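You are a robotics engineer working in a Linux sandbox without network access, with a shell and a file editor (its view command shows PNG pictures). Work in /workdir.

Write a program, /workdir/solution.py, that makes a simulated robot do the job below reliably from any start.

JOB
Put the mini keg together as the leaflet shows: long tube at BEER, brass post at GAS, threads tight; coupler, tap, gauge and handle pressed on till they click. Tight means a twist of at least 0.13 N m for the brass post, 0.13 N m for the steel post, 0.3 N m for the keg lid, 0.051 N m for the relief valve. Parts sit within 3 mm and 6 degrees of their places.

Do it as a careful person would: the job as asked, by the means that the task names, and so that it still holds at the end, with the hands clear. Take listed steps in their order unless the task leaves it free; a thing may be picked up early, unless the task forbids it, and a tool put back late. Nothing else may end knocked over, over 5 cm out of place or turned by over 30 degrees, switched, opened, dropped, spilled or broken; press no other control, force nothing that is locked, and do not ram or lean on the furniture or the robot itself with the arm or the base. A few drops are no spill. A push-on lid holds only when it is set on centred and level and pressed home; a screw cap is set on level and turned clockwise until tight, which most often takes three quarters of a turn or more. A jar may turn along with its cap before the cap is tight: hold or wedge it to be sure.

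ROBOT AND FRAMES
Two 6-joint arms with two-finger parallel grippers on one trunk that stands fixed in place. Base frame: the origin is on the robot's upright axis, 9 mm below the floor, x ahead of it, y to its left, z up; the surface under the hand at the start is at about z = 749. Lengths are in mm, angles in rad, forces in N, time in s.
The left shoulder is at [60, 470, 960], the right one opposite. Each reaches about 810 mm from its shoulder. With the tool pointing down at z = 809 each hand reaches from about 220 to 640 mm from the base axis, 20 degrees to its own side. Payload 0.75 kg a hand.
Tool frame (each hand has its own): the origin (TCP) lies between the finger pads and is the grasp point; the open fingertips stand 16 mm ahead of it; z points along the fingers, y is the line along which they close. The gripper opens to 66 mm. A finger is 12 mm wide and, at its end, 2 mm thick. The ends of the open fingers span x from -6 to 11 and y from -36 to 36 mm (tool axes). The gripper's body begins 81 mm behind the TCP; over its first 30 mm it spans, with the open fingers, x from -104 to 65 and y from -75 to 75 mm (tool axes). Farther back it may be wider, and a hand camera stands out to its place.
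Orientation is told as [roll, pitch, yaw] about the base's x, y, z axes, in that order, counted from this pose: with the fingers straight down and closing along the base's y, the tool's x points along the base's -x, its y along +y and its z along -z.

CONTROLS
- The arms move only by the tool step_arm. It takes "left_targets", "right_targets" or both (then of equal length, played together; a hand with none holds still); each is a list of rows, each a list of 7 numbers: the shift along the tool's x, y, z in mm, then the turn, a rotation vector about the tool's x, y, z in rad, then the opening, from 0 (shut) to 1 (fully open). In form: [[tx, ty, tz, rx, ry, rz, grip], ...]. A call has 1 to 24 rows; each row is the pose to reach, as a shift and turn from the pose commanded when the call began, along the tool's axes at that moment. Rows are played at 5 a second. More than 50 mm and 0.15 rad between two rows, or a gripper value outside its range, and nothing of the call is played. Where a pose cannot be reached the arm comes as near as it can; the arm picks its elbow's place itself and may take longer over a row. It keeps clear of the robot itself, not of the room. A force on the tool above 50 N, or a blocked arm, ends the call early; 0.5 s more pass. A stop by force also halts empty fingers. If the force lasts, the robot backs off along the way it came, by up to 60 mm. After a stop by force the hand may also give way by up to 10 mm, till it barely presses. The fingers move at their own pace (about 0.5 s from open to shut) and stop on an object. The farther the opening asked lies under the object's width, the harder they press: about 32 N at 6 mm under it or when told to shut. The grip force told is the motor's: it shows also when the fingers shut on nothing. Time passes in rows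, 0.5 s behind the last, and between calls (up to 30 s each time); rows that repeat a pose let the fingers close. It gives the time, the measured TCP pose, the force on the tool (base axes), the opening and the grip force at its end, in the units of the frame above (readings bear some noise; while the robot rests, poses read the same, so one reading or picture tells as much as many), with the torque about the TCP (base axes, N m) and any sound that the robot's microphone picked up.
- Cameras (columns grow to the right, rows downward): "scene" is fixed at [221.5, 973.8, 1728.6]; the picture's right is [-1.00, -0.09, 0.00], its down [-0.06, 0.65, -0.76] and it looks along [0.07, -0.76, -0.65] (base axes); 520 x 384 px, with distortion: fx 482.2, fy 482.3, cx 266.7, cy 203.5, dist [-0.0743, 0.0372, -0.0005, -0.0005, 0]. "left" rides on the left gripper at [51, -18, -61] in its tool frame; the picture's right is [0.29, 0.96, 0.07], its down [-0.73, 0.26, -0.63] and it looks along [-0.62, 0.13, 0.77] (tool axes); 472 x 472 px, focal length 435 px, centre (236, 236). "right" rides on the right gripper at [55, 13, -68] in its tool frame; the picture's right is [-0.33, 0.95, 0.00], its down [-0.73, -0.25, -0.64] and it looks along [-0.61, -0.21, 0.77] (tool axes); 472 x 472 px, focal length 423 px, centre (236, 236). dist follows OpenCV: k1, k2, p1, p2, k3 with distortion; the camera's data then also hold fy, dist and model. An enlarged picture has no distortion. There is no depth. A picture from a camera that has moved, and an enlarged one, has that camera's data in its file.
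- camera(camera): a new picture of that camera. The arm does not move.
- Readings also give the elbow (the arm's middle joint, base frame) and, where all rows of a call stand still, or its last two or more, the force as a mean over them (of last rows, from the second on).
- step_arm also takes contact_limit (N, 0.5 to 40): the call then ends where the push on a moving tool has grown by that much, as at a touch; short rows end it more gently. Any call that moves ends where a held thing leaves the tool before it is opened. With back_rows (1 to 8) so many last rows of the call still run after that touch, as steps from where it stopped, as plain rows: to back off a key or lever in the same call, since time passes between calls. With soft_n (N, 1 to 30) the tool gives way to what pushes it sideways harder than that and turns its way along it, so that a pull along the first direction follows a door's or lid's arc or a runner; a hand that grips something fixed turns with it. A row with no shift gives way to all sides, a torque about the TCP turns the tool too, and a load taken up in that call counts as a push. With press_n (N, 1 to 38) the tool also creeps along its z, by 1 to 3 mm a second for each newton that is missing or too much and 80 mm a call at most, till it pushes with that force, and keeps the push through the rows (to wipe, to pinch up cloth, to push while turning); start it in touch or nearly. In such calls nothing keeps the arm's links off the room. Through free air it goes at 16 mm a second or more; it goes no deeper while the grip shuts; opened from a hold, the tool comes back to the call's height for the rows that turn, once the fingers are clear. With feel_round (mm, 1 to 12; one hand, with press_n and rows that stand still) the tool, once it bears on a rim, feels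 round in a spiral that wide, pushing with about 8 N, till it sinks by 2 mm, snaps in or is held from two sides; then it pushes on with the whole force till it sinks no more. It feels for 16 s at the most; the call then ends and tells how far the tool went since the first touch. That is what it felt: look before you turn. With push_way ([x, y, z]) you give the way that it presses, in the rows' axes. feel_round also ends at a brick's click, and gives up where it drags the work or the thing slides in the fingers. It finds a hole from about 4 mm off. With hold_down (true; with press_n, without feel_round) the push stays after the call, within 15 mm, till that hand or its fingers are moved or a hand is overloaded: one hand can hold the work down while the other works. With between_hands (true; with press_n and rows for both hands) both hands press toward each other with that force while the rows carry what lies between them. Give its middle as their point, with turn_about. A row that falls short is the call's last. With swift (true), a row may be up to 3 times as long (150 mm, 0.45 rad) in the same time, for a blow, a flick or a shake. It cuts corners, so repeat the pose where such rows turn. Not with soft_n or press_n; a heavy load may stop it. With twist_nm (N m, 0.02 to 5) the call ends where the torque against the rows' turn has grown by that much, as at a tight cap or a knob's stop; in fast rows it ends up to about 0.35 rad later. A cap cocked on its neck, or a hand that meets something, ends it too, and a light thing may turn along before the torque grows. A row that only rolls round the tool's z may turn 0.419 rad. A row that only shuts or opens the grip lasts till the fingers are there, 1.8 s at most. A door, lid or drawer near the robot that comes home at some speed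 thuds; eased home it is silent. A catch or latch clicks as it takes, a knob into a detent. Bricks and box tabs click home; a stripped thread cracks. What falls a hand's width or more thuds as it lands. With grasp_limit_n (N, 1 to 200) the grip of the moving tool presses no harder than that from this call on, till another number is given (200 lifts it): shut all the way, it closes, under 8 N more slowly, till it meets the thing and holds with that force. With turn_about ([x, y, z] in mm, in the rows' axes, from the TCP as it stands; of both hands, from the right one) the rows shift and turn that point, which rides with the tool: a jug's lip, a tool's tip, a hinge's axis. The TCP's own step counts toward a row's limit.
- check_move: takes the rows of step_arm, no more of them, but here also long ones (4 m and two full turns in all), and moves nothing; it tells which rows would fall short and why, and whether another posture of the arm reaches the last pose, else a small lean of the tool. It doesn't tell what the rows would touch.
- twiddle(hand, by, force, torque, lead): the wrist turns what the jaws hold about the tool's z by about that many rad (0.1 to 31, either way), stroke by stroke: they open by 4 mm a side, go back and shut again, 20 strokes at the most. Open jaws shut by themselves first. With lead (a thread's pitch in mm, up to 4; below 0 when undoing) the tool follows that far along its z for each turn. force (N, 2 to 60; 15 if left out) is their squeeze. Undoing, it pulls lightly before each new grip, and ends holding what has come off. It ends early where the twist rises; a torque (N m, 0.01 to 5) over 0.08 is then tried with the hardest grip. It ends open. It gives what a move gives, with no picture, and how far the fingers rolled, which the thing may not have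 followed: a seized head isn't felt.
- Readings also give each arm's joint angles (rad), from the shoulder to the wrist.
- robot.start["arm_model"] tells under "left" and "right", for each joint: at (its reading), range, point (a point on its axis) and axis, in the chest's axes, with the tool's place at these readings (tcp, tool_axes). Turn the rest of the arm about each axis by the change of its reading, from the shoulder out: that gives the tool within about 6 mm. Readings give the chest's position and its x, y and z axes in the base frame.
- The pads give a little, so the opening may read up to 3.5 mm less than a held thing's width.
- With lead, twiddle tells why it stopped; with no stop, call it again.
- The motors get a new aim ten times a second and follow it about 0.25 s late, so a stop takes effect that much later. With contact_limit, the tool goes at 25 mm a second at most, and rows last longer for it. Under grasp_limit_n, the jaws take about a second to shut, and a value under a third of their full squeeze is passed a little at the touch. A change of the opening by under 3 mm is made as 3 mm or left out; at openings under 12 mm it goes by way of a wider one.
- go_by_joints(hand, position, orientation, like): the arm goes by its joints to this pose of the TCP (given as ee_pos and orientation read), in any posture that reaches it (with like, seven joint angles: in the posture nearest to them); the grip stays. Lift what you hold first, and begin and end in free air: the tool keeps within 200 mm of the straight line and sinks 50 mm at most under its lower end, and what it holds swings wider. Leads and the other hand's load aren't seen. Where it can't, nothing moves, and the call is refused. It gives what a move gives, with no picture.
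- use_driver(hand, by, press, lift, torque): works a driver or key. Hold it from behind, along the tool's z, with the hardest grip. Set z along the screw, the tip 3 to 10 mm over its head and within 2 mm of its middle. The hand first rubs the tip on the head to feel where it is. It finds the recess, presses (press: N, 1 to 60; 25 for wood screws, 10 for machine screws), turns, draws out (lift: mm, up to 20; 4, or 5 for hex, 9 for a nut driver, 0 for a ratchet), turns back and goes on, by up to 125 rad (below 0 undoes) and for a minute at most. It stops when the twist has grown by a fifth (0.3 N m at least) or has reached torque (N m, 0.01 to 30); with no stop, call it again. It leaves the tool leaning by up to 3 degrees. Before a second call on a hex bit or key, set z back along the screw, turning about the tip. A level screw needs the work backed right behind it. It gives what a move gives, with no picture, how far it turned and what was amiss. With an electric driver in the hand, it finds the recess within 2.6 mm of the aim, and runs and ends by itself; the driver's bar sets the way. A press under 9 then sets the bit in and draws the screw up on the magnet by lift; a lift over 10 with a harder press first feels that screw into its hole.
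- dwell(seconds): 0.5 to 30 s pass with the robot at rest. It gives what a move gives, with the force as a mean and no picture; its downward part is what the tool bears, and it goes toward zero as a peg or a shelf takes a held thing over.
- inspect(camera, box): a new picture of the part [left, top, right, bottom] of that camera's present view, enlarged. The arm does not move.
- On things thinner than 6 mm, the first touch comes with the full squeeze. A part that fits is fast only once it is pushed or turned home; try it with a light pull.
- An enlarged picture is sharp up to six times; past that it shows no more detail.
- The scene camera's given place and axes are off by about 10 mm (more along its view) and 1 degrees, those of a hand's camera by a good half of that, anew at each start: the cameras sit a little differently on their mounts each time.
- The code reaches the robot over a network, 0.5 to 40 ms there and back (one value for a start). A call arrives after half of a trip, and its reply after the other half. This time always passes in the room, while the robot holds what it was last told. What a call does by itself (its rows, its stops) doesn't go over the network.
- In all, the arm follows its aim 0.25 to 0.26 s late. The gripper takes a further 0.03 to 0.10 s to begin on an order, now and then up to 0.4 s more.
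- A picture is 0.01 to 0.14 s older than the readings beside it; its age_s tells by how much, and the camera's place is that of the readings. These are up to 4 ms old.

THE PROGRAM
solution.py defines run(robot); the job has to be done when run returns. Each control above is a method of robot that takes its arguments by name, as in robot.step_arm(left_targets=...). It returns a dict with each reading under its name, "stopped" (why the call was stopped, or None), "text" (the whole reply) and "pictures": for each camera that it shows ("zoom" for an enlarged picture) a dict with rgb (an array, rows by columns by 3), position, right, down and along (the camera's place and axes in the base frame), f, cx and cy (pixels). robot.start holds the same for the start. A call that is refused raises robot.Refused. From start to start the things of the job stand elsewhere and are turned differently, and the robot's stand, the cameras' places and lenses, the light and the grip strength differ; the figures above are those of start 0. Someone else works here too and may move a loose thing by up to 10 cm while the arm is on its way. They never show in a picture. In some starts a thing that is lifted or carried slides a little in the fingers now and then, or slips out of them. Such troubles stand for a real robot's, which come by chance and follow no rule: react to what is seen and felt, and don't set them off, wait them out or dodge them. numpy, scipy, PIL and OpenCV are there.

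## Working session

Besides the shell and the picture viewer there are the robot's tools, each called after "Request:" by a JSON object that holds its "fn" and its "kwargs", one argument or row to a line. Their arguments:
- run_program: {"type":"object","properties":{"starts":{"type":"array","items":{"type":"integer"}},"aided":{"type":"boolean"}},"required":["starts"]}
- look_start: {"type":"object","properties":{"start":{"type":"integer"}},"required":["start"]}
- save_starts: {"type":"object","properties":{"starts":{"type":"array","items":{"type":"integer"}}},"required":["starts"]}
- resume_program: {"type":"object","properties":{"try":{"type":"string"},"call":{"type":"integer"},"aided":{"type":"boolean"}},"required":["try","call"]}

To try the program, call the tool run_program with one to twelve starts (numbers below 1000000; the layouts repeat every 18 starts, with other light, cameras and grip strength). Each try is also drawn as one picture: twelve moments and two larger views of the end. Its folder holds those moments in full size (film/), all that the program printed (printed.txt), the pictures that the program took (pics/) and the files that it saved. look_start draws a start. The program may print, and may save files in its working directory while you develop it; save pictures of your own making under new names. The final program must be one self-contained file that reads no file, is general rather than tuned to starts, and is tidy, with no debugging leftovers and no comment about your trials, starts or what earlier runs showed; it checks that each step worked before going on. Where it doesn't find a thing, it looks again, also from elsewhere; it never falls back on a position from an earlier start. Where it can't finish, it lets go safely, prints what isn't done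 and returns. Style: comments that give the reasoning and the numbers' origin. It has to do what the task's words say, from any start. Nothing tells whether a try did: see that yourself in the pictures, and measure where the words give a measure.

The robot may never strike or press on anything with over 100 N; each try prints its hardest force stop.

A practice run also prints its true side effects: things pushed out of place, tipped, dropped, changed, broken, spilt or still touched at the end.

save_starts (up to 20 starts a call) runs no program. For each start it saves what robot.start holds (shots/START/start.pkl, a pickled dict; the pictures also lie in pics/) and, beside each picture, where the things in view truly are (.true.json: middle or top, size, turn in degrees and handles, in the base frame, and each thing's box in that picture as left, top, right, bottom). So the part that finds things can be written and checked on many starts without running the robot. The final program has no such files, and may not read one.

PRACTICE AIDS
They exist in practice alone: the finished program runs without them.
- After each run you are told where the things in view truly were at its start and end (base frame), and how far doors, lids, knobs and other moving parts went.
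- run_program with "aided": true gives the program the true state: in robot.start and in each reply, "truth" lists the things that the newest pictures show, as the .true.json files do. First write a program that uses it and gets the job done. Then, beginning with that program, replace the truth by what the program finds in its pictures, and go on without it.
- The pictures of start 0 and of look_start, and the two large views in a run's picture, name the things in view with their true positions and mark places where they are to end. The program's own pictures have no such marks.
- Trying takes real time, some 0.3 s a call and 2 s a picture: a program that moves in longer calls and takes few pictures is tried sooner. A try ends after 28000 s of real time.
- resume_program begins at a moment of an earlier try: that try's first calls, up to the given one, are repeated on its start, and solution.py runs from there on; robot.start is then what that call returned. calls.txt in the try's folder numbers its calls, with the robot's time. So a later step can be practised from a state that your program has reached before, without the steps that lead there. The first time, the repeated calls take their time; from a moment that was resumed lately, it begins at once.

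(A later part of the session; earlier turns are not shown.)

```bash
cd /workdir && cat src/35_chain.py src/45_arm.py
```

```text
# ---------------------------------------------------------------------------
# An arm's geometry. Lengths and ranges are those of robot.start["arm_model"];
# the ranges are narrowed a little, and the elbow is kept from stretching straight.
# ---------------------------------------------------------------------------
UPPER_ARM, CRANK, FOREARM, HAND = 305.85, 0.19595, 300.0, 199.7
LOWEST = np.array([-3.0, -1.7, 0.45, -3.0, -1.78, -3.0])
HIGHEST = np.array([3.0, 1.19, 2.9, 3.0, 2.15, 3.0])
STRAIGHT_WRIST = 0.3  # with less bend than this, small turns of the tool swing the forearm round
WIDEST = 66.0


def spins(axis, angles):
    """Rotation matrices about one axis, for an array of angles."""
    cross = np.cross(np.eye(3), axis)
    angles = np.asarray(angles)[..., None, None]
    return np.eye(3) + np.sin(angles) * cross + (1 - np.cos(angles)) * (cross @ cross)


class Chain:
    """Joint readings to tool pose and back.

    The errors are what the readings don't know of: six joint offsets, the tilt (2)
    and shift (3) of the shoulder, and the three links' lengths.
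    """

    def __init__(self, shoulder, errors=np.zeros(14)):
        self.offsets = errors[:6]
        self.base = pose(rot([errors[6], errors[7], 0]), shoulder + errors[8:11])
        self.upper, self.fore, self.hand = np.array([UPPER_ARM, FOREARM, HAND]) + errors[11:14]

    def links(self, joints):
        """Elbow, wrist and tool pose, for one posture or an array of them."""
        q = (joints + self.offsets).T
        waist = self.base[:3, :3] @ spins(EZ, q[0])
        elbow = self.base[:3, 3] + (waist @ spins(EY, q[1] + CRANK))[..., 2] * self.upper
        forearm = waist @ spins(EY, q[1] + q[2])
        wrist = elbow + forearm[..., 2] * self.fore
        T = np.zeros(wrist.shape[:-1] + (4, 4)) + np.eye(4)
        T[..., :3, :3] = forearm @ spins(EZ, q[3]) @ spins(EY, q[4]) @ spins(EZ, q[5])
        T[..., :3, 3] = wrist + T[..., :3, 2] * self.hand
        return elbow, wrist, T

    def tool(self, joints):
        return self.links(joints)[2]

    def solutions(self, T):
        """The two elbow-up postures for each tool pose (the wrist can bend either way), in range or not."""
        T = inv(self.base) @ T
        x, y, z = np.moveaxis(T[..., :3, 3] - T[..., :3, 2] * self.hand, -1, 0)
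        cosine = (x * x + y * y + z * z - self.upper ** 2 - self.fore ** 2) / (2 * self.upper * self.fore)
        bend = np.arccos(np.clip(cosine, -1, 1))
        lean = np.arctan2(np.hypot(x, y), z) - np.arctan2(self.fore * np.sin(bend), self.upper + self.fore * np.cos(bend))
        M = spins(EY, -lean - bend) @ spins(EZ, -np.arctan2(y, x)) @ T[..., :3, :3]
        M = np.moveaxis(M, (-2, -1), (0, 1))
        both = [[np.arctan2(y, x), lean - CRANK, bend + CRANK, np.arctan2(s * M[1, 2], s * M[0, 2]),
                 s * np.arctan2(np.hypot(M[0, 2], M[1, 2]), M[2, 2]), np.arctan2(s * M[2, 1], -s * M[2, 0])] for s in (1, -1)]
        return wrap(np.moveaxis(both, (0, 1), (-2, -1)) - self.offsets)

    def postures(self, T):
        """The postures for the tool poses that are in range and keep the wrist bent."""
        joints = self.solutions(T).reshape(-1, 6)
        return joints[(leeway(joints) > 0) & (np.abs(joints[:, 4]) > STRAIGHT_WRIST)]

    def nearest(self, T, near):
        """The posture for T with the wrist bent the same way as in another."""
        return self.solutions(T)[int(near[4] < 0)]

    def line(self, start, T, step=12.0):
        """The postures along the straight way from a posture to the pose T."""
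        first = self.tool(start)
        way = difference(T, first)
        count = int(max(norm(way[:3]) / step, norm(way[3:]) / 0.08)) + 1
        path = [start]
        for share in np.arange(1, count + 1) / count:
            path.append(self.nearest(nudged(first, way * share), path[-1]))
        return np.array(path[1:])


def leeway(joints):
    return np.minimum(joints - LOWEST, HIGHEST - joints).min(-1)


def fingers(opening):
    """The corners of the two fingers' front 41 mm, from their outlines in the hand cameras."""
    corners = np.array([(-1.8, 0, 16), (8.3, 0, 16), (8.3, 1.6, 16), (-1.8, 1.6, 16),
                        (-15.9, 3.84, -25), (15, 3.84, -25), (16.5, 19.5, -25), (-13.9, 19.5, -25)])
    return [(corners + EY * opening / 2) * [1, side, 1] for side in (1, -1)]


def gripper_balls():
    """Balls (x, y, z, radius in the tool frame) that cover the shut gripper, and how they move as it opens."""
    balls = []
    for side, finger in zip((0.5, -0.5), fingers(0)):
        ends = [np.vstack([end, (end[[0, 2]] + end[[1, 3]]) / 2]) for end in (finger[:4], finger[4:])]
        for share in (0, 0.15, 0.35, 0.6, 0.9, 1.3, 1.75):
            balls += [(*point, 0, side) for point in ends[0] + share * (ends[1] - ends[0])]
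    balls += [(x, y, -96, 17, 0) for x in (-16, 16) for y in (-61, -31, 0, 31, 61)]  # the fingers' rail
    balls += [(55, y, z, 15, 0) for y in (-12, 12) for z in (-75, -95)]  # the camera
    balls += [(x, 0, -115, 30, 0) for x in (-45, -85)]  # the bracket opposite it
    balls = np.array(balls + [(0, 0, z, 40, 0) for z in (-130, -165, -200)])
    return balls[:, :4], np.outer(balls[:, 4], [0, 1, 0, 0])


GRIPPER, GRIPPER_SPREAD = gripper_balls()
# ---------------------------------------------------------------------------
# Driving one arm.
# ---------------------------------------------------------------------------
STIFFNESS = np.array([70, 300, 300, 12, 45, 10])  # N m a radian, from the torques read against the joints' lags


def camera_pose(data):
    u, _, v = np.linalg.svd(np.array([data["right"], data["down"], data["along"]], float).T)
    return pose(u @ v, data["position"])


class Arm:
    """One arm with its gripper and camera.

    The robot reads and commands poses of an ideal arm (self.ideal); the calibrated
    chain (self.chain) tells where the tool truly is. Joint readings link the two.
    """

    def __init__(self, robot, side, room):
        self.robot, self.side, self.room = robot, side, room
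        self.sign = 1 if side == "left" else -1
        self.signs = np.array([-self.sign, 1, 1, -self.sign, 1, -self.sign])  # the left arm counts its rolls the other way
        self.shoulder = np.array([60.0, 470.0 * self.sign, 960.0])
        self.ideal = self.chain = Chain(self.shoulder)
        self.held = None
        self.engaged = False  # whether the fingers are round or on something
        self.drag = np.array([2.5, 8, 6, 3, 3, 3]) * 1e-3  # half the friction bands, measured in free moves
        self.way = np.zeros(6)  # the direction in which each joint was last driven
        self.lead = np.zeros(6)
        self.read(robot.start)
        self.command = self.joints - self.lag(self.joints, self.way)
        self.opening = self.width
        self.lens = robot.camera(camera=side)["pictures"][side]
        self.mount = self.given_mount = inv(self.tool) @ camera_pose(self.lens)
        room.arms.append(self)

    def read(self, reply):
        side = self.side
        T = pose(Rotation.from_euler("xyz", reply[side + "_orientation"]).as_matrix() @ DOWN, reply[side + "_ee_pos"])
        coarse = np.delete(reply[side + "_joint angles"], 2) * self.signs  # the pose is read more finely than these
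        self.joints = self.ideal.nearest(T, coarse) if abs(coarse[4]) > 0.05 else coarse
        self.force, self.torque = np.array(reply[side + "_contact_force"]), np.array(reply[side + "_torque"])
        self.width, self.reply = reply[side + "_grip_width"], reply
        if self.held:
            self.held.T = self.tool @ self.held.in_hand
        if self.room.at_work and "snap" in str(reply.get("heard")):
            self.room.at_work.clicked = True

    @property
    def eye(self):
        return apply(self.tool, self.mount[:3, 3])

    @property
    def tool(self):
        return self.chain.tool(self.joints)

    def lag(self, joints, way):
        """Reading less command, for joints that were driven that way. The shoulder's grows with the reach."""
        reach = norm((self.ideal.links(joints)[1] - self.shoulder)[:2])
        sag = np.array([0, 0.005 + 4e-5 * reach, 0.007, 0, 0.001, 0])
        return sag - way * (self.drag + [0, 2.4e-5 * reach, 0, 0, 0, 0])

    def call(self, control, **arguments):
        try:
            self.read(control(**arguments))
        except self.robot.Refused as refusal:
            raise Trouble(f"the {self.side} arm was refused a move: {refusal}") from None
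        return self.reply

    def step(self, poses, **options):
        """One call of step_arm through poses of the ideal arm."""
        back = inv(self.ideal.tool(self.command))
        rows = [[*(back @ T)[:3, 3], *rotvec(back @ T), min(self.opening / WIDEST, 1.0)] for T in poses]
        return self.call(self.robot.step_arm, **{self.side + "_targets": np.array(rows).tolist()}, **options)

    def follow(self, path, rest=0, **options):
        """Drive through the postures, leading each joint by its friction. Gives why it stopped early, or None."""
        commands, last = [self.command], self.joints
        for joints in path:
            moving = np.abs(joints - last) > 5e-4
            self.way = np.where(moving, np.sign(joints - last), self.way)
            last = np.where(moving, joints, last)
            goal = np.where(last != self.joints, last - self.lag(last, self.way), self.command)
            # A row may span 50 mm and 0.15 rad; the joints are also kept slow.
            size = difference(self.ideal.tool(goal), self.ideal.tool(commands[-1]))
            count = int(max(norm(size[:3]) / 46, norm(size[3:]) / 0.14, np.abs(goal - commands[-1]).max() / 0.2)) + 1
            commands += list(np.linspace(commands[-1], goal, count + 1)[1:])
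        commands = commands[1:] + commands[-1:] * rest
        start = self.joints
        for first in range(0, len(commands), 24):
            batch = np.array(commands[first:first + 24])
            stopped = self.step(self.ideal.tool(batch), **options)["stopped"]
            self.command = batch[-1]
            if stopped or np.abs(self.joints - self.command).max() > 0.15:
                self.forget_command()
                return stopped or "the arm did not follow"
        # Rows count from the robot's last command, which is never told: keep its estimate in step.
        self.command = self.command + 0.5 * (last != start) * (self.joints - last)
        return None

    def forget_command(self):
        """After a stop the robot commands the pose that it measures."""
        self.way, self.command = np.zeros(6), self.joints

    def drive(self, path, rest=0):
        stopped = self.follow(path, rest)
        if stopped:
            raise Trouble(f"the {self.side} arm was stopped: {stopped}")

    def line(self, T, step=12.0, rest=0):
        """Go straight toward the pose T, as far as the joints allow."""
        path = self.chain.line(self.joints, T, step)
        smooth = np.abs(np.diff(path, axis=0, prepend=[self.joints])).max(1) < 1.0
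        self.drive(path[np.minimum.accumulate(smooth & (leeway(path) > -0.1))], rest)

    def hop(self, command):
        """Go to a near command by the joints. That ends within 0.3 mm of the same place each time; rows scatter by 1 mm."""
        T = self.ideal.tool(command)
        self.call(self.robot.go_by_joints, hand=self.side, position=T[:3, 3].tolist(),
                  orientation=Rotation.from_matrix(T[:3, :3] @ DOWN).as_euler("xyz").tolist(),
                  like=np.insert(command * self.signs, 2, 0).tolist())
        self.command = command
        if self.reply["stopped"]:
            self.forget_command()
            raise Trouble(f"the {self.side} arm was stopped: {self.reply['stopped']}")

    def reach(self, T, near=None):
        """The posture for a pose that is like the present posture, or like the one given."""
        near = self.joints if near is None else near
        joints = self.chain.nearest(T, near)
        if leeway(joints) < -0.06 or np.abs(joints - near).max() > 1.5:
            raise Trouble(f"the {self.side} arm does not reach the work")
        return joints

    def aim(self, T, point, onward, tolerance, tries=5):
        """Come to the pose T so that a point of the tool is exact, ready to glide on in the direction onward.

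        Every joint takes a run-up from the side it will come from, so its friction
        lags it alike each time, and the miss of one try corrects the next.
        """
        goal = self.reach(T)
        behind = self.chain.nearest(shifted(T, -3 * onward), goal)
        self.way = np.where(goal >= behind, 1, -1)
        self.lead = self.lag(goal, self.way)
        run_up = behind - self.way * 0.007 + self.lead - self.lag(goal, -self.way)
        for attempt in range(tries):
            self.hop(run_up - self.lead)
            self.hop(goal - self.lead)
            miss = apply(self.tool, point) - apply(T, point)
            log("   aim", miss)
            if norm(miss - 0.6 * (miss @ onward) * onward) < tolerance:
                break
            if norm(miss) > 15:
                raise Trouble(f"something is in the {self.side} arm's way")
            self.lead = self.lead + np.clip(self.joints - goal, -0.02, 0.02) * (0.6 if attempt else 1.0)

    def glide(self, T):
        """Go on to a near pose with the lead that the last aim found."""
        self.hop(self.reach(T) - self.lead)

    def haul(self, T):
        """Go to a near pose in any direction."""
        goal = self.reach(T)
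        self.reverse(np.where(np.abs(goal - self.joints) > 0.004, np.sign(goal - self.joints), self.way))
        self.hop(goal - self.lead)

    def reverse(self, way):
        """Change the lead for joints that are now to be driven another way."""
        self.lead = self.lead + self.lag(self.joints, way) - self.lag(self.joints, self.way)
        self.way = way

    def levers(self, joints, point):
        """Each joint's torque (N m) for a newton that a point of the tool presses down with."""
        heights = carried(np.r_[point, 0][None], self.chain.tool(joints + 1e-3 * np.eye(7, 6)))[:, 0, 2]
        return heights[6] - heights[:6]

    def bear(self, T, point, force):
        """Press straight down with a point of the tool, keeping the pose T but for its height.

        The joints are springs, so each is commanded on by its share of the load. A command that just lies
        deeper would load them unevenly, and tilt the tool and shove the keg.
        """
        goal = self.reach(shifted(T, EZ * (apply(self.tool, point) - apply(T, point))))
        levers = self.levers(goal, point)
        self.reverse(np.where(np.abs(levers) > 0.03, np.sign(levers), self.way))
        give = (self.joints - goal) * [0, 0, 0, 1, 1, 0]
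        self.lead = self.lead + 0.5 * (give - np.clip(give, -0.008, 0.008))
        self.hop(goal - self.lead + force * levers / STIFFNESS)

    def relax(self):
        """Command the place where the arm is, so that it does not spring when it lets go."""
        self.way = np.zeros(6)
        self.lead = self.lag(self.joints, self.way)
        self.hop(self.joints - self.lead)

    def roll(self, angle, step, **options):
        """Turn the last joint alone. Gives why it stopped early, or None."""
        count = int(abs(angle) / step) + 1
        commands = np.linspace(self.command, self.command + np.eye(6)[5] * angle, count + 1)[np.r_[1:count + 1, count]]
        for first in range(0, len(commands), 24):
            batch = commands[first:first + 24]
            if self.step(self.ideal.tool(batch), **options)["stopped"]:
                self.forget_command()
                break
            self.command = batch[-1]
        return self.reply["stopped"]

    def grip(self, opening, **options):
        self.opening = opening
        return self.step([self.ideal.tool(self.command)] * 2, **options)

    def balls(self, joints, opening=None, load=None):
        """Balls that cover gripper, load and arm in the postures."""
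        elbow, wrist, T = self.chain.links(np.atleast_2d(joints))
        local = GRIPPER + GRIPPER_SPREAD * np.reshape(max(self.width, self.opening) if opening is None else opening, (-1, 1, 1))
        if load is not None:
            local = np.vstack([local[0], load])
        links = np.stack([elbow + (end - elbow) * share for end in (wrist, self.shoulder) for share in np.arange(0, 1, 0.17)], 1)
        return np.concatenate([carried(local, T), np.concatenate([links, np.full(links.shape[:2] + (1,), 40)], -1)], 1)

    def clearance(self, joints, ignore=(), opening=None, load=None, enough=60.0):
        """For each posture, how far the arm is from the room and from the other arm."""
        balls = self.balls(joints, opening, load)
        gaps = self.room.clearance(balls, ignore, enough)
        for other in self.room.arms:
            if other is not self and other not in ignore:
                theirs = other.balls(other.joints)[0]
                near = balls[:, :, 1] * other.sign > (theirs[:, 1] * other.sign).min() - 80 - enough
                apart = np.full(near.shape, enough)
                apart[near] = (cdist(balls[near][:, :3], theirs[:, :3]) - theirs[:, 3]).min(1) - balls[near][:, 3]
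                gaps = np.minimum(gaps, apart.min(1))
        return gaps

    def sweep(self, start, end):
        """Postures evenly spaced in the joints, a row apart."""
        tools = self.chain.tool(np.linspace(start, end, 9))
        shift = norm(np.diff(tools[:, :3, 3], axis=0)).max() * 8
        turn = np.linalg.norm(np.diff(tools[:, :3, :3], axis=0), axis=(1, 2)).max() * 8 / np.sqrt(2)
        return np.linspace(start, end, int(max(shift / 40, turn / 0.13, np.abs(end - start).max() / 0.18)) + 2)[1:]

    def route(self, goal, margin=35.0):
        """A free way to a posture: straight in the joints if it can be, else by way of postures higher up."""
        load = carried(self.held.balls, self.held.in_hand) if self.held else None
        ends = np.array([self.joints, goal])
        end_places, end_gaps = self.chain.tool(ends)[:, :3, 3], self.clearance(ends, load=load)

        def free(start, end):
            path = self.sweep(start, end)
            path = np.linspace(start, end, 2 * len(path) + 1)
            # Near an end that is itself close to something, the margin grows with the distance from that end.
            away = norm(self.chain.tool(path)[:, None, :3, 3] - end_places)
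            return np.all(self.clearance(path, load=load) >= np.minimum((end_gaps - 2 + 0.2 * away).min(1), margin))

        if free(*ends):
            return self.sweep(*ends)
        chance = np.random.default_rng(0)
        for attempt in range(300):
            vias = ends + chance.normal(0, 0.004 * attempt ** 0.8, (2, 6)) * [1, 1, 1, 2, 2, 2]
            vias[:, 1] -= chance.uniform(0.5, 1) * min(0.1 + 0.03 * attempt, 0.8)  # leaning back lifts the hand
            legs = list(zip([ends[0], *vias], [*vias, goal]))
            if leeway(vias).min() > 0 and np.abs(vias[:, 4]).min() > STRAIGHT_WRIST and all(free(*legs[i]) for i in (1, 0, 2)):
                return np.vstack([self.sweep(*leg) for leg in legs])
        raise Trouble(f"the {self.side} arm has no free way")

    def travel(self, goal, rest=2):
        """Go to a posture. Rows can't tell the two rolls apart where the wrist is straight, so that stretch is hopped."""
        path = self.route(goal)
        bends = np.abs(np.r_[self.joints[4], path[:, 4]])
        straight = np.minimum(bends[:-1], bends[1:]) < STRAIGHT_WRIST - 0.05
        for stretch in np.split(np.arange(len(path)), np.flatnonzero(np.diff(straight)) + 1):
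            last = stretch[-1] == len(path) - 1
            if straight[stretch[0]]:
                for index in stretch[::-8][::-1]:
                    self.way = np.sign(path[index] - self.joints)
                    self.hop(path[index] - self.lag(path[index], self.way))
                stretch = stretch[-1:] if last else []
            if len(stretch):
                self.drive(path[stretch], rest * last)

    def look(self, point=None, span=0.0):
        """A picture, enlarged so as to show span mm round the point."""
        camera = self.tool @ self.mount
        full = self.lens["rgb"].shape[0]
        corner, size = np.zeros(2), full
        if point is not None:
            local = apply(inv(camera), point)
            depth = max(local[2], 20.0)
            size = int(np.clip(span * self.lens["f"] / depth, full / 6, full))
            middle = local[:2] / depth * self.lens["f"] + [self.lens["cx"], self.lens["cy"]]
            corner = np.clip(middle - size / 2, 0, full - size)
        corner = corner.astype(int)
        reply = self.robot.inspect(camera=self.side, box=np.r_[corner, corner + size].tolist())
        picture = Picture(reply["pictures"]["zoom"], camera)
        cover_fingers(picture, self.room.arms)
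        return picture


def cover_fingers(picture, arms, holder=None):
    """Mark the fingers as unseen. Of the holder's, only one that stands in front of what it holds."""
    picture.free[:], picture.cache = 1, {}
    for arm in arms:
        for side, finger in zip((1, -1), fingers(arm.width)):
            corners = apply(arm.tool, np.vstack([finger[:4], finger[:4] + 1.4 * (finger[4:] - finger[:4])]))
            behind = arm is holder and side * apply(inv(arm.tool), picture.eye)[1] < arm.width / 2
            if not behind and apply(inv(picture.camera), corners)[:, 2].min() > 1:
                picture.cover(corners)
```

```bash
cd /workdir && cat src/60_grasps.py src/65_handling.py
```

```text
# ---------------------------------------------------------------------------
# Choosing grasps. A lying part has to be stood up on its way, so the grasp must
# suit both the place where it lies and the place where it goes.
# ---------------------------------------------------------------------------
PINCH = np.array([3.0, 0.0, 11.0])  # the middle of the pads, 5 mm behind their ends
BACK_OFF = 40.0  # the hand comes and goes along its fingers from this far
LIFT = 45.0  # clears the rack, which is up to 33 mm high
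SPINS = np.arange(24) * np.pi / 12


def turns_about_z(angles):
    T = np.zeros((len(angles), 4, 4)) + np.eye(4)
    T[:, :3, :3] = spins(EZ, angles)
    return T


def opening_for(width):
    return np.minimum(width + 14, WIDEST)


def pinch_pose(height, spin, tilt, flip):
    R = rz(spin) @ ry(-tilt) @ DOWN @ rz(flip)
    return pose(R, EZ * height - R @ PINCH)


@functools.lru_cache(maxsize=None)
def list_grasps(part, scale):
    """Rows of tool pose in the part's frame, width, family and cost.

    Grasps of a round part that differ only by a spin about its axis are one family.
    """
    rows = []
    choices = itertools.product(PINCHES[part.name], np.radians(np.arange(0, 121, 10)), (0, np.pi))
    for family, ((height, width), tilt, flip) in enumerate(choices, 1):
        near = part.skin[np.abs(part.skin[:, 2] - height * scale) < 45]
        for number, spin in enumerate(SPINS):
            T = pinch_pose(height * scale, spin, tilt, flip)
            # What the closing fingers, taken 1 mm wider, meet first must be the pinch, not a flange or a barb.
            x, y, z = apply(inv(T), near).T
            behind = 16 - z
            between = (behind > -1) & (x > -2.8 - 0.344 * behind) & (x < 9.3 + 0.2 * behind)
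            if abs(2 * np.max((np.abs(y) - 0.05 * behind)[between], initial=0) + 0.3 - width * scale) < 1.2:
                cost = tilt * (3.0 if part.name in ("seal", "lid") else 0.05)  # flat parts are best taken from above
                rows.append((T, width * scale, family * len(SPINS) + number * (part.name in POINTED), cost))
    return rows


class Grasps:
    """All grasps of a part. The one in which it is held, if it is, comes first."""

    def __init__(self, room, part):
        rows = list_grasps(part, room.scale)
        for arm in room.arms:
            if arm.held is part:
                turns = turns_about_z(SPINS[:1] if part.name in POINTED else SPINS)
                rows = [(turn @ inv(part.in_hand), arm.width, 0, 0.0) for turn in turns] + rows
        self.poses, self.widths, self.families, self.costs = map(np.array, zip(*rows))

    def best_of_family(self, costs):
        best = np.full(self.families.max() + 1, np.inf)
        np.minimum.at(best, self.families, costs)
        return best[self.families]


def reach_costs(arm, tools, openings, rise, ignore, back=BACK_OFF):
    """How awkward each tool pose is (infinite where it can't be worked in), and the posture for it.

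    The hand must also be free to back off from there and to rise.
    """
    stations = np.stack([tools, tools @ at(0, 0, -back), at(0, 0, rise) @ tools, at(0, 0, rise / 3) @ tools], 1)
    joints = np.swapaxes(arm.chain.solutions(stations), 1, 2)
    room_left, bend = leeway(joints).min(2), np.abs(joints[..., 4]).min(2)
    costs = (0.05 / (np.abs(room_left) + 0.05) + 0.2 / np.maximum(bend - 0.2, 0.01)
             + 0.2 / np.maximum(joints[:, :, 0, 2] - 0.3, 0.01) + 0.02 * norm(joints[:, :, 0] - arm.joints))
    costs[(room_left < 0) | (bend < STRAIGHT_WRIST + 0.05) | (np.ptp(joints, axis=2).max(2) > 1.2)] = np.inf
    rows, branch = np.arange(len(tools)), costs.argmin(1)
    costs, joints, openings = costs[rows, branch], joints[rows, branch], np.broadcast_to(openings, len(tools))
    for station in range(stations.shape[1]):
        left = np.flatnonzero(np.isfinite(costs))
        if len(left):
            balls = arm.balls(joints[left, station], openings[left])
            balls[..., 3] += np.where(balls[..., 3] > 0, 6, 0)  # the fingers may come nearer than the body
            gaps = arm.room.clearance(balls, ignore, 15.0)
            costs[left] += np.where(gaps > 1.2, 1.0 / np.maximum(gaps, 1), np.inf)
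    return costs, joints[:, 0]


def free_spots(room, part, count, keep_off=None):
    """Places on the table with room round them, spread over where the arms work best."""
    spots = np.array(list(itertools.product(np.arange(250, 570, 25), np.arange(-550, 551, 25), [room.table])))
    gaps = room.clearance(np.c_[spots + 5 * EZ, np.zeros(len(spots))][:, None], [part, "table"], 100.0)
    gaps = np.minimum(gaps, on_grid(distance_to(~room.top), spots) - 20)
    gaps = np.minimum(gaps, room.keg.distance(spots + 5 * EZ) - 25)
    if keep_off is not None:
        gaps = np.minimum(gaps, keep_off(spots) - 40)
    spots, gaps = spots[gaps > 50], gaps[gaps > 50]
    merits, chosen = gaps - 0.1 * np.abs(spots[:, 1]), []
    while len(chosen) < count and np.isfinite(merits).any():
        chosen.append(spots[merits.argmax()])
        merits[norm(spots - chosen[-1]) < 130] = -np.inf
    return chosen


def table_poses(part, spots):
    """Poses in which a part can be put down at the spots, each with its extra cost."""
    yaws = turns_about_z(SPINS[::2])
    face = [part.name in POINTED, part.name in POINTED, 1]
    lying = sorted((rest for rest in part.rests if abs(rest[2, 2]) < 0.5), key=lambda rest: norm((rest - part.T)[2, :3] * face))
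    poses = [(yaw @ rest, 1.0) for yaw in yaws for rest in lying[:1]]
    if part.name not in TOPPLY:
        slender = part.length > 4 * part.shape[0].r[2]
        poses += [(yaw, 2.0 if slender else 0.5) for yaw in (yaws if part.name in POINTED else yaws[:1])]
    return [(at(*spot) @ T, cost) for spot in spots for T, cost in poses]


def stopovers(room, part):
    """Poses in which a part can be put down to be taken anew."""
    found = table_poses(part, free_spots(room, part, 5))
    if part.name not in TOPPLY + ("seal", "lid", "short tube"):
        # Beside the neck a level hand has room, as its body hangs over the keg's edge.
        found += [(room.keg.T @ at(0, side * 60 * room.scale, 0) @ T, cost + 0.5)
                  for side in (1, -1) for T, cost in table_poses(part, [np.zeros(3)])
                  if T[2, 2] > 0.9 and (side * T[1, 1] < 0.6 or part.name != "tap")]
    return found


class Move:
    """One arm's way with a part: the grasp, the pose to bring it to, and the postures at both ends."""

    def __init__(self, room, part, goals, rise, shunned):
        """Plan the first move of the cheapest way to one of the goals, which are poses with extra costs.

        Each mention of an arm and a grasp among the shunned makes the like of it dearer.
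        """
        grasps = Grasps(room, part)

        def reach(T, height, wanted):
            costs, postures = np.full(wanted.shape, np.inf), np.zeros(wanted.shape + (6,))
            for side, arm in enumerate(room.arms):
                pick = wanted[side]
                if pick.any() and norm(T[:3, 3] - arm.shoulder) < 830 + part.length:
                    costs[side, pick], postures[side, pick] = reach_costs(
                        arm, T @ grasps.poses[pick], opening_for(grasps.widths[pick]), height, [part])
            costs += grasps.costs
            return costs, postures, np.array([grasps.best_of_family(row) for row in costs])

        every = np.ones((2, len(grasps.poses)), bool)
        here, there, _ = reach(part.T, LIFT, every & (part.in_hand is None))
        here[[arm.held is part for arm in room.arms], 0] = 0
        for arm, grasp in shunned:
            here[room.arms.index(arm)] += 2.0 * (norm((grasps.poses - grasp)[:, :3, 2]) < 0.3)
        takeable = np.isfinite([grasps.best_of_family(row) for row in here])
        places, onward = goals, [cost for _, cost in goals]
        ends = [reach(T, rise, takeable) for T, _ in goals]
        if min(cost + (here + end[2]).min() for end, cost in zip(ends, onward)) > 6:
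            stops = stopovers(room, part)
            places, onward = goals + stops, onward + [np.inf] * len(stops)
            ends = [reach(T, rise, every) for T, _ in goals] + [reach(T, LIFT, every) for T, _ in stops]
            for _ in range(2):  # up to two stopovers
                best = np.min([cost + end[2] for end, cost in zip(ends, onward)], axis=0)
                onward[len(goals):] = [cost + (end[2] + best).min() for end, (_, cost) in zip(ends[len(goals):], stops)]
        totals = np.array([cost + here + end[2] for end, cost in zip(ends, onward)])
        end, side, first = np.unravel_index(totals.argmin(), totals.shape)
        self.cost = totals.min()
        if not np.isfinite(self.cost):
            raise Unreachable(f"no grasp brings the {part.name} to its place")
        last = np.where(grasps.families == grasps.families[first], ends[end][0][side], np.inf).argmin()
        self.arm, self.final = room.arms[side], end < len(goals)
        self.grasp, self.width = grasps.poses[first], grasps.widths[first]
        self.target = places[end][0] @ grasps.poses[last] @ inv(self.grasp)
        self.postures = there[side, first], ends[end][1][side, last]
        log("plan", part.name, self.arm.side, self.cost, self.final, "tilt", np.arccos(-self.grasp[2, 2]), self.width, self.target[:3, 3], self.target[2, 2])
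# ---------------------------------------------------------------------------
# Picking up, carrying and putting down.
# ---------------------------------------------------------------------------
def approach(arm, tool, joints, opening, back=BACK_OFF):
    """Come to the back-off pose of a grasp."""
    park(other_arm(arm))
    arm.opening = opening
    arm.travel(arm.chain.nearest(tool @ at(0, 0, -back), joints))


def close_in(arm, tool, tolerance=0.8):
    """Go in along the fingers, making sure of the aim before they pass the part."""
    arm.engaged = True
    arm.aim(tool @ at(0, 0, -18), PINCH, tool[:3, 2], tolerance)
    arm.glide(tool)
    log("   in", difference(arm.tool, tool)[:3])
    if norm(apply(arm.tool, PINCH) - apply(tool, PINCH)) > 6:
        raise Trouble(f"something is in the {arm.side} fingers' way")


def squeeze(arm, width, name, force=200):
    """Shut the fingers on something of that width. The soft seal is held by squashing it 4 mm."""
    arm.grip(width - 4 if name == "seal" else 0, grasp_limit_n=force)
    log("squeeze", name, arm.width, width)
    if not -6 < arm.width - width < 3.5:
        raise Trouble(f"the fingers missed the {name}")


def let_go(arm, back=BACK_OFF):
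    """Open the fingers and draw them back."""
    width, holding = arm.width, arm.held is not None
    if holding:
        arm.held.in_hand = arm.held = None
        for play in (-2, 2.5):  # ease off, then let it settle between the fingers: a quick release flicks a light part
            if width + play > arm.opening:
                arm.grip(width + play)
    if holding or arm.opening < width - 2:
        arm.grip(opening_for(width - 2))
    arm.engaged = False
    arm.line(arm.tool @ at(0, 0, -back), 8, 1)


def pick_up(room, part, move):
    arm = move.arm
    approach(arm, part.T @ move.grasp, move.postures[0], opening_for(move.width))
    # It may have been moved meanwhile.
    picture = arm.look(apply(part.T @ move.grasp, PINCH), 100)
    fit = locate([picture], part.shape, part.T, 5, spread([1, 1, 0.3], [0.01, 0.01, 0.03]), room.solids(part.centre, [part]))
    log("relook", fit.score, fit.count, difference(fit.T, part.T))
    if fit.score < 0.28 or norm(apply(fit.T, part.middle) - part.centre) > 4:
        raise Trouble(f"the {part.name} is no longer where it was")
    part.T = fit.T
    close_in(arm, part.T @ move.grasp)
    squeeze(arm, move.width, part.name)
    part.in_hand, arm.held = inv(arm.tool) @ part.T, part
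    part.in_hand[1, 3] -= apply(part.in_hand, EZ * apply(inv(part.in_hand), PINCH)[2])[1]  # the fingers centre it
    arm.line(shifted(arm.tool, EZ * LIFT), 8)
    arm.engaged = False


def lower(arm, tool, point, beyond):
    """Glide down to a pose, keeping a point of the tool on its line, and on by up to beyond till something holds it up."""
    goal, correction, wanted = apply(tool, point), np.zeros(3), np.inf
    for count in range(30):
        miss = apply(arm.tool, point) - goal
        # Sticking joints alone can hold the arm back by 4 mm, so it takes more to be believed where no seat is due.
        if miss[2] < 0.5 - beyond or miss[2] - wanted > (2.5 if miss[2] < 1.5 else 5):
            break
        if count and norm(miss[:2]) > 0.5:
            correction = np.clip(correction - 0.7 * miss * [1, 1, 0], -2, 2)
        wanted = min(wanted, miss[2]) - np.clip(min(miss[2], wanted), 2, 2 if miss[2] - wanted > 2.5 else 5 if count < 5 else 20)
        arm.glide(shifted(tool, correction + EZ * wanted))
        log("   lower", apply(arm.tool, point) - goal, wanted, arm.force)
    return apply(arm.tool, point)[2] - goal[2]


def fit_in_hand(room, arm, pictures):
    """Measure how the part sits in the fingers, where it may have slid or swung about the pinch."""
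    part, pinch = arm.held, apply(arm.tool, PINCH)
    others = room.solids(part.place, [part])
    for picture in pictures:
        cover_fingers(picture, room.arms, arm)
    best = Fit(part.T)
    for swung in (0, 0.2, -0.2, 0.4, -0.4, 0.6, -0.6, 0.8, -0.8):
        T = turned_about(part.T, rot(arm.tool[:3, 1] * swung), pinch)
        pivot = lever(pinch - T[:3, 3])
        fit = locate(pictures, part.shape, T, 10, pivot.T @ spread([2, 0.7, 2], [0.03, 0.06, 0.03], arm.tool[:3, :3]) @ pivot, others)
        if fit.score > best.score + 0.03:
            best = fit
        if best.score > 0.45:
            break
    log("  in hand", best.score, best.count, colour_match(pictures, part, best.T, others), difference(best.T, part.T), apply(inv(room.keg.T), best.T[:3, 3]) / room.scale)
    if best.score < 0.2 or part.name == "seal" and colour_match(pictures, part, best.T, others) < 0.3:
        raise Lost(f"the {part.name} is not seen in the fingers")
    part.T, part.in_hand = best.T, inv(arm.tool) @ best.T


def keg_views(room, watcher, point, span):
    """A close picture of a point on the keg from each hand, the watcher's first, both set right by the keg itself."""
    keg = room.keg
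    wide, near = [[arm.look(middle, size) for arm in (watcher, other_arm(watcher))]
                  for middle, size in (((point + keg.place) / 2, 230), (point, span))]
    if not refit_keg(room, wide):
        raise Trouble("the keg is no longer where it was")
    for pair in zip(wide, near):
        # What is left of a camera's error shifts keg and part alike, so the keg tells it.
        own = fit_outline(pair, keg.shape, keg.T, spread(0.5, 0.002), room.solids(keg.place, [keg]), (5, 3, 2, 1.3, 1))
        for picture in pair if own.score > 0.5 else ():
            picture.camera = keg.T @ inv(own.T) @ picture.camera
    return near


def put_down(room, part, move):
    arm = move.arm
    arm.travel(arm.chain.nearest(shifted(move.target, EZ * 30) @ inv(part.in_hand), move.postures[1]))
    pictures = [arm.look(part.centre, part.length + 50)]
    if abs(move.target[2, 2]) > 0.9:  # to be stood up it has to be upright, which one camera tells poorly
        with contextlib.suppress(Trouble):
            watch(other_arm(arm), part.centre, 0.5, [part], pictures[0].eye - part.centre)
            pictures.append(other_arm(arm).look(part.centre, part.length + 50))
    with contextlib.suppress(Lost):  # then it is put down by feel
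        fit_in_hand(room, arm, pictures)
    tool = workable(arm, move.target, 10)
    arm.engaged = True
    arm.aim(shifted(tool, EZ * 8), PINCH, -EZ, 2.0)
    lower(arm, tool, PINCH, 3)
    let_go(arm)


def workable(arm, target, rise):
    """The tool pose that brings the held part to the target, if the hand still fits there."""
    tool = target @ inv(arm.held.in_hand)
    joints = np.array([arm.reach(shifted(tool, EZ * height)) for height in (0, rise)])
    if arm.clearance(joints, [other_arm(arm)], opening_for(arm.width - 2)).min() < -1:
        raise Trouble(f"the {arm.held.name} has slid too far in the fingers")
    return tool


def bring(room, part, goals, rise):
    """Get the part into a hand that can take it to one of the goals. Gives that last move."""
    for _ in range(6):
        if part.in_hand is None and not (part in room.things and (part.perched or examine(room, part))):
            find_keg(room)
            survey(room)
            if not (part in room.things and examine(room, part)):
                raise Trouble(f"the {part.name} is not found")
        part.perched = False
        move = Move(room, part, goals(), rise, part.shunned)
        if part.in_hand is None:
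            part.shunned.append((move.arm, move.grasp))
            pick_up(room, part, move)
            part.shunned.pop()
        if move.final:
            return move
        put_down(room, part, move)
    raise Trouble(f"the {part.name} gets no nearer to its place")


def set_aside(room, part, keep_off=None):
    put_down(room, part, bring(room, part, lambda: table_poses(part, free_spots(room, part, 6, keep_off)), LIFT))


def drag(room, thing, pinches, target):
    """Slide and turn an upright thing toward the target, as far as one grasp allows."""
    way = difference(target, thing.T)
    count = int(max(norm(way[:3]) / 15, abs(way[5]) / 0.2)) + 1
    stations = [nudged(thing.T, way * share) for share in np.arange(1, count + 1) / count]
    grasps, widths = map(np.array, zip(*pinches))
    options, heavy = [], thing is room.keg
    riders = room.fitted if heavy else []
    for arm in room.arms:
        costs, postures = reach_costs(arm, thing.T @ grasps, opening_for(widths), 0, [] if heavy else [thing], 30)
        costs += 2 + 2 * grasps[:, 2, 2]  # from above, a turn is the wrist's alone
        for index in np.flatnonzero(np.isfinite(costs)):
            path = np.vstack([postures[index], arm.chain.solutions(stations @ grasps[index])[:, int(postures[index, 4] < 0)]])
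            fine = (leeway(path[1:]) > 0.1) & (np.abs(path[1:, 4]) > 0.4) & (np.abs(np.diff(path, axis=0)).max(1) < 0.6)
            steps = np.minimum.accumulate(fine).sum()
            options.append((costs[index] + 6 * (1 - steps / count), steps, arm, index, path))
    for _, steps, arm, index, path in sorted(options, key=lambda option: option[0]):
        if steps and arm.clearance(path[:steps + 1], [thing, *riders, other_arm(arm)], opening_for(widths[index])).min() > 2:
            break
    else:
        raise Trouble(f"no grasp moves the {thing.name}")
    log("drag", thing.name, arm.side, way, steps, count, "tilt", np.arccos(-grasps[index][2, 2]))
    approach(arm, thing.T @ grasps[index], path[0], opening_for(widths[index]), 30)
    if not refit_keg(room, [arm.look()], 3):
        raise Trouble("the keg is no longer where it was")
    close_in(arm, thing.T @ grasps[index])
    squeeze(arm, widths[index], thing.name, 200 if heavy else 12)
    start = arm.tool
    for share in np.arange(1, steps + 1) / count:
        # The keg is heavier than the payload, so it stays on the table; a slight pull upward eases it along.
        arm.haul(shifted(nudged(thing.T, way * share), EZ * (4 if heavy else 0)) @ inv(thing.T) @ start)
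        log("   haul", difference(arm.tool, nudged(thing.T, way * share) @ inv(thing.T) @ start), arm.force, arm.torque)
    arm.relax()
    moved = arm.tool @ inv(start) @ thing.T
    let_go(arm, 30)
    return pose(rz(heading(moved[:3, 0])), np.r_[moved[:2, 3], thing.place[2]])
```

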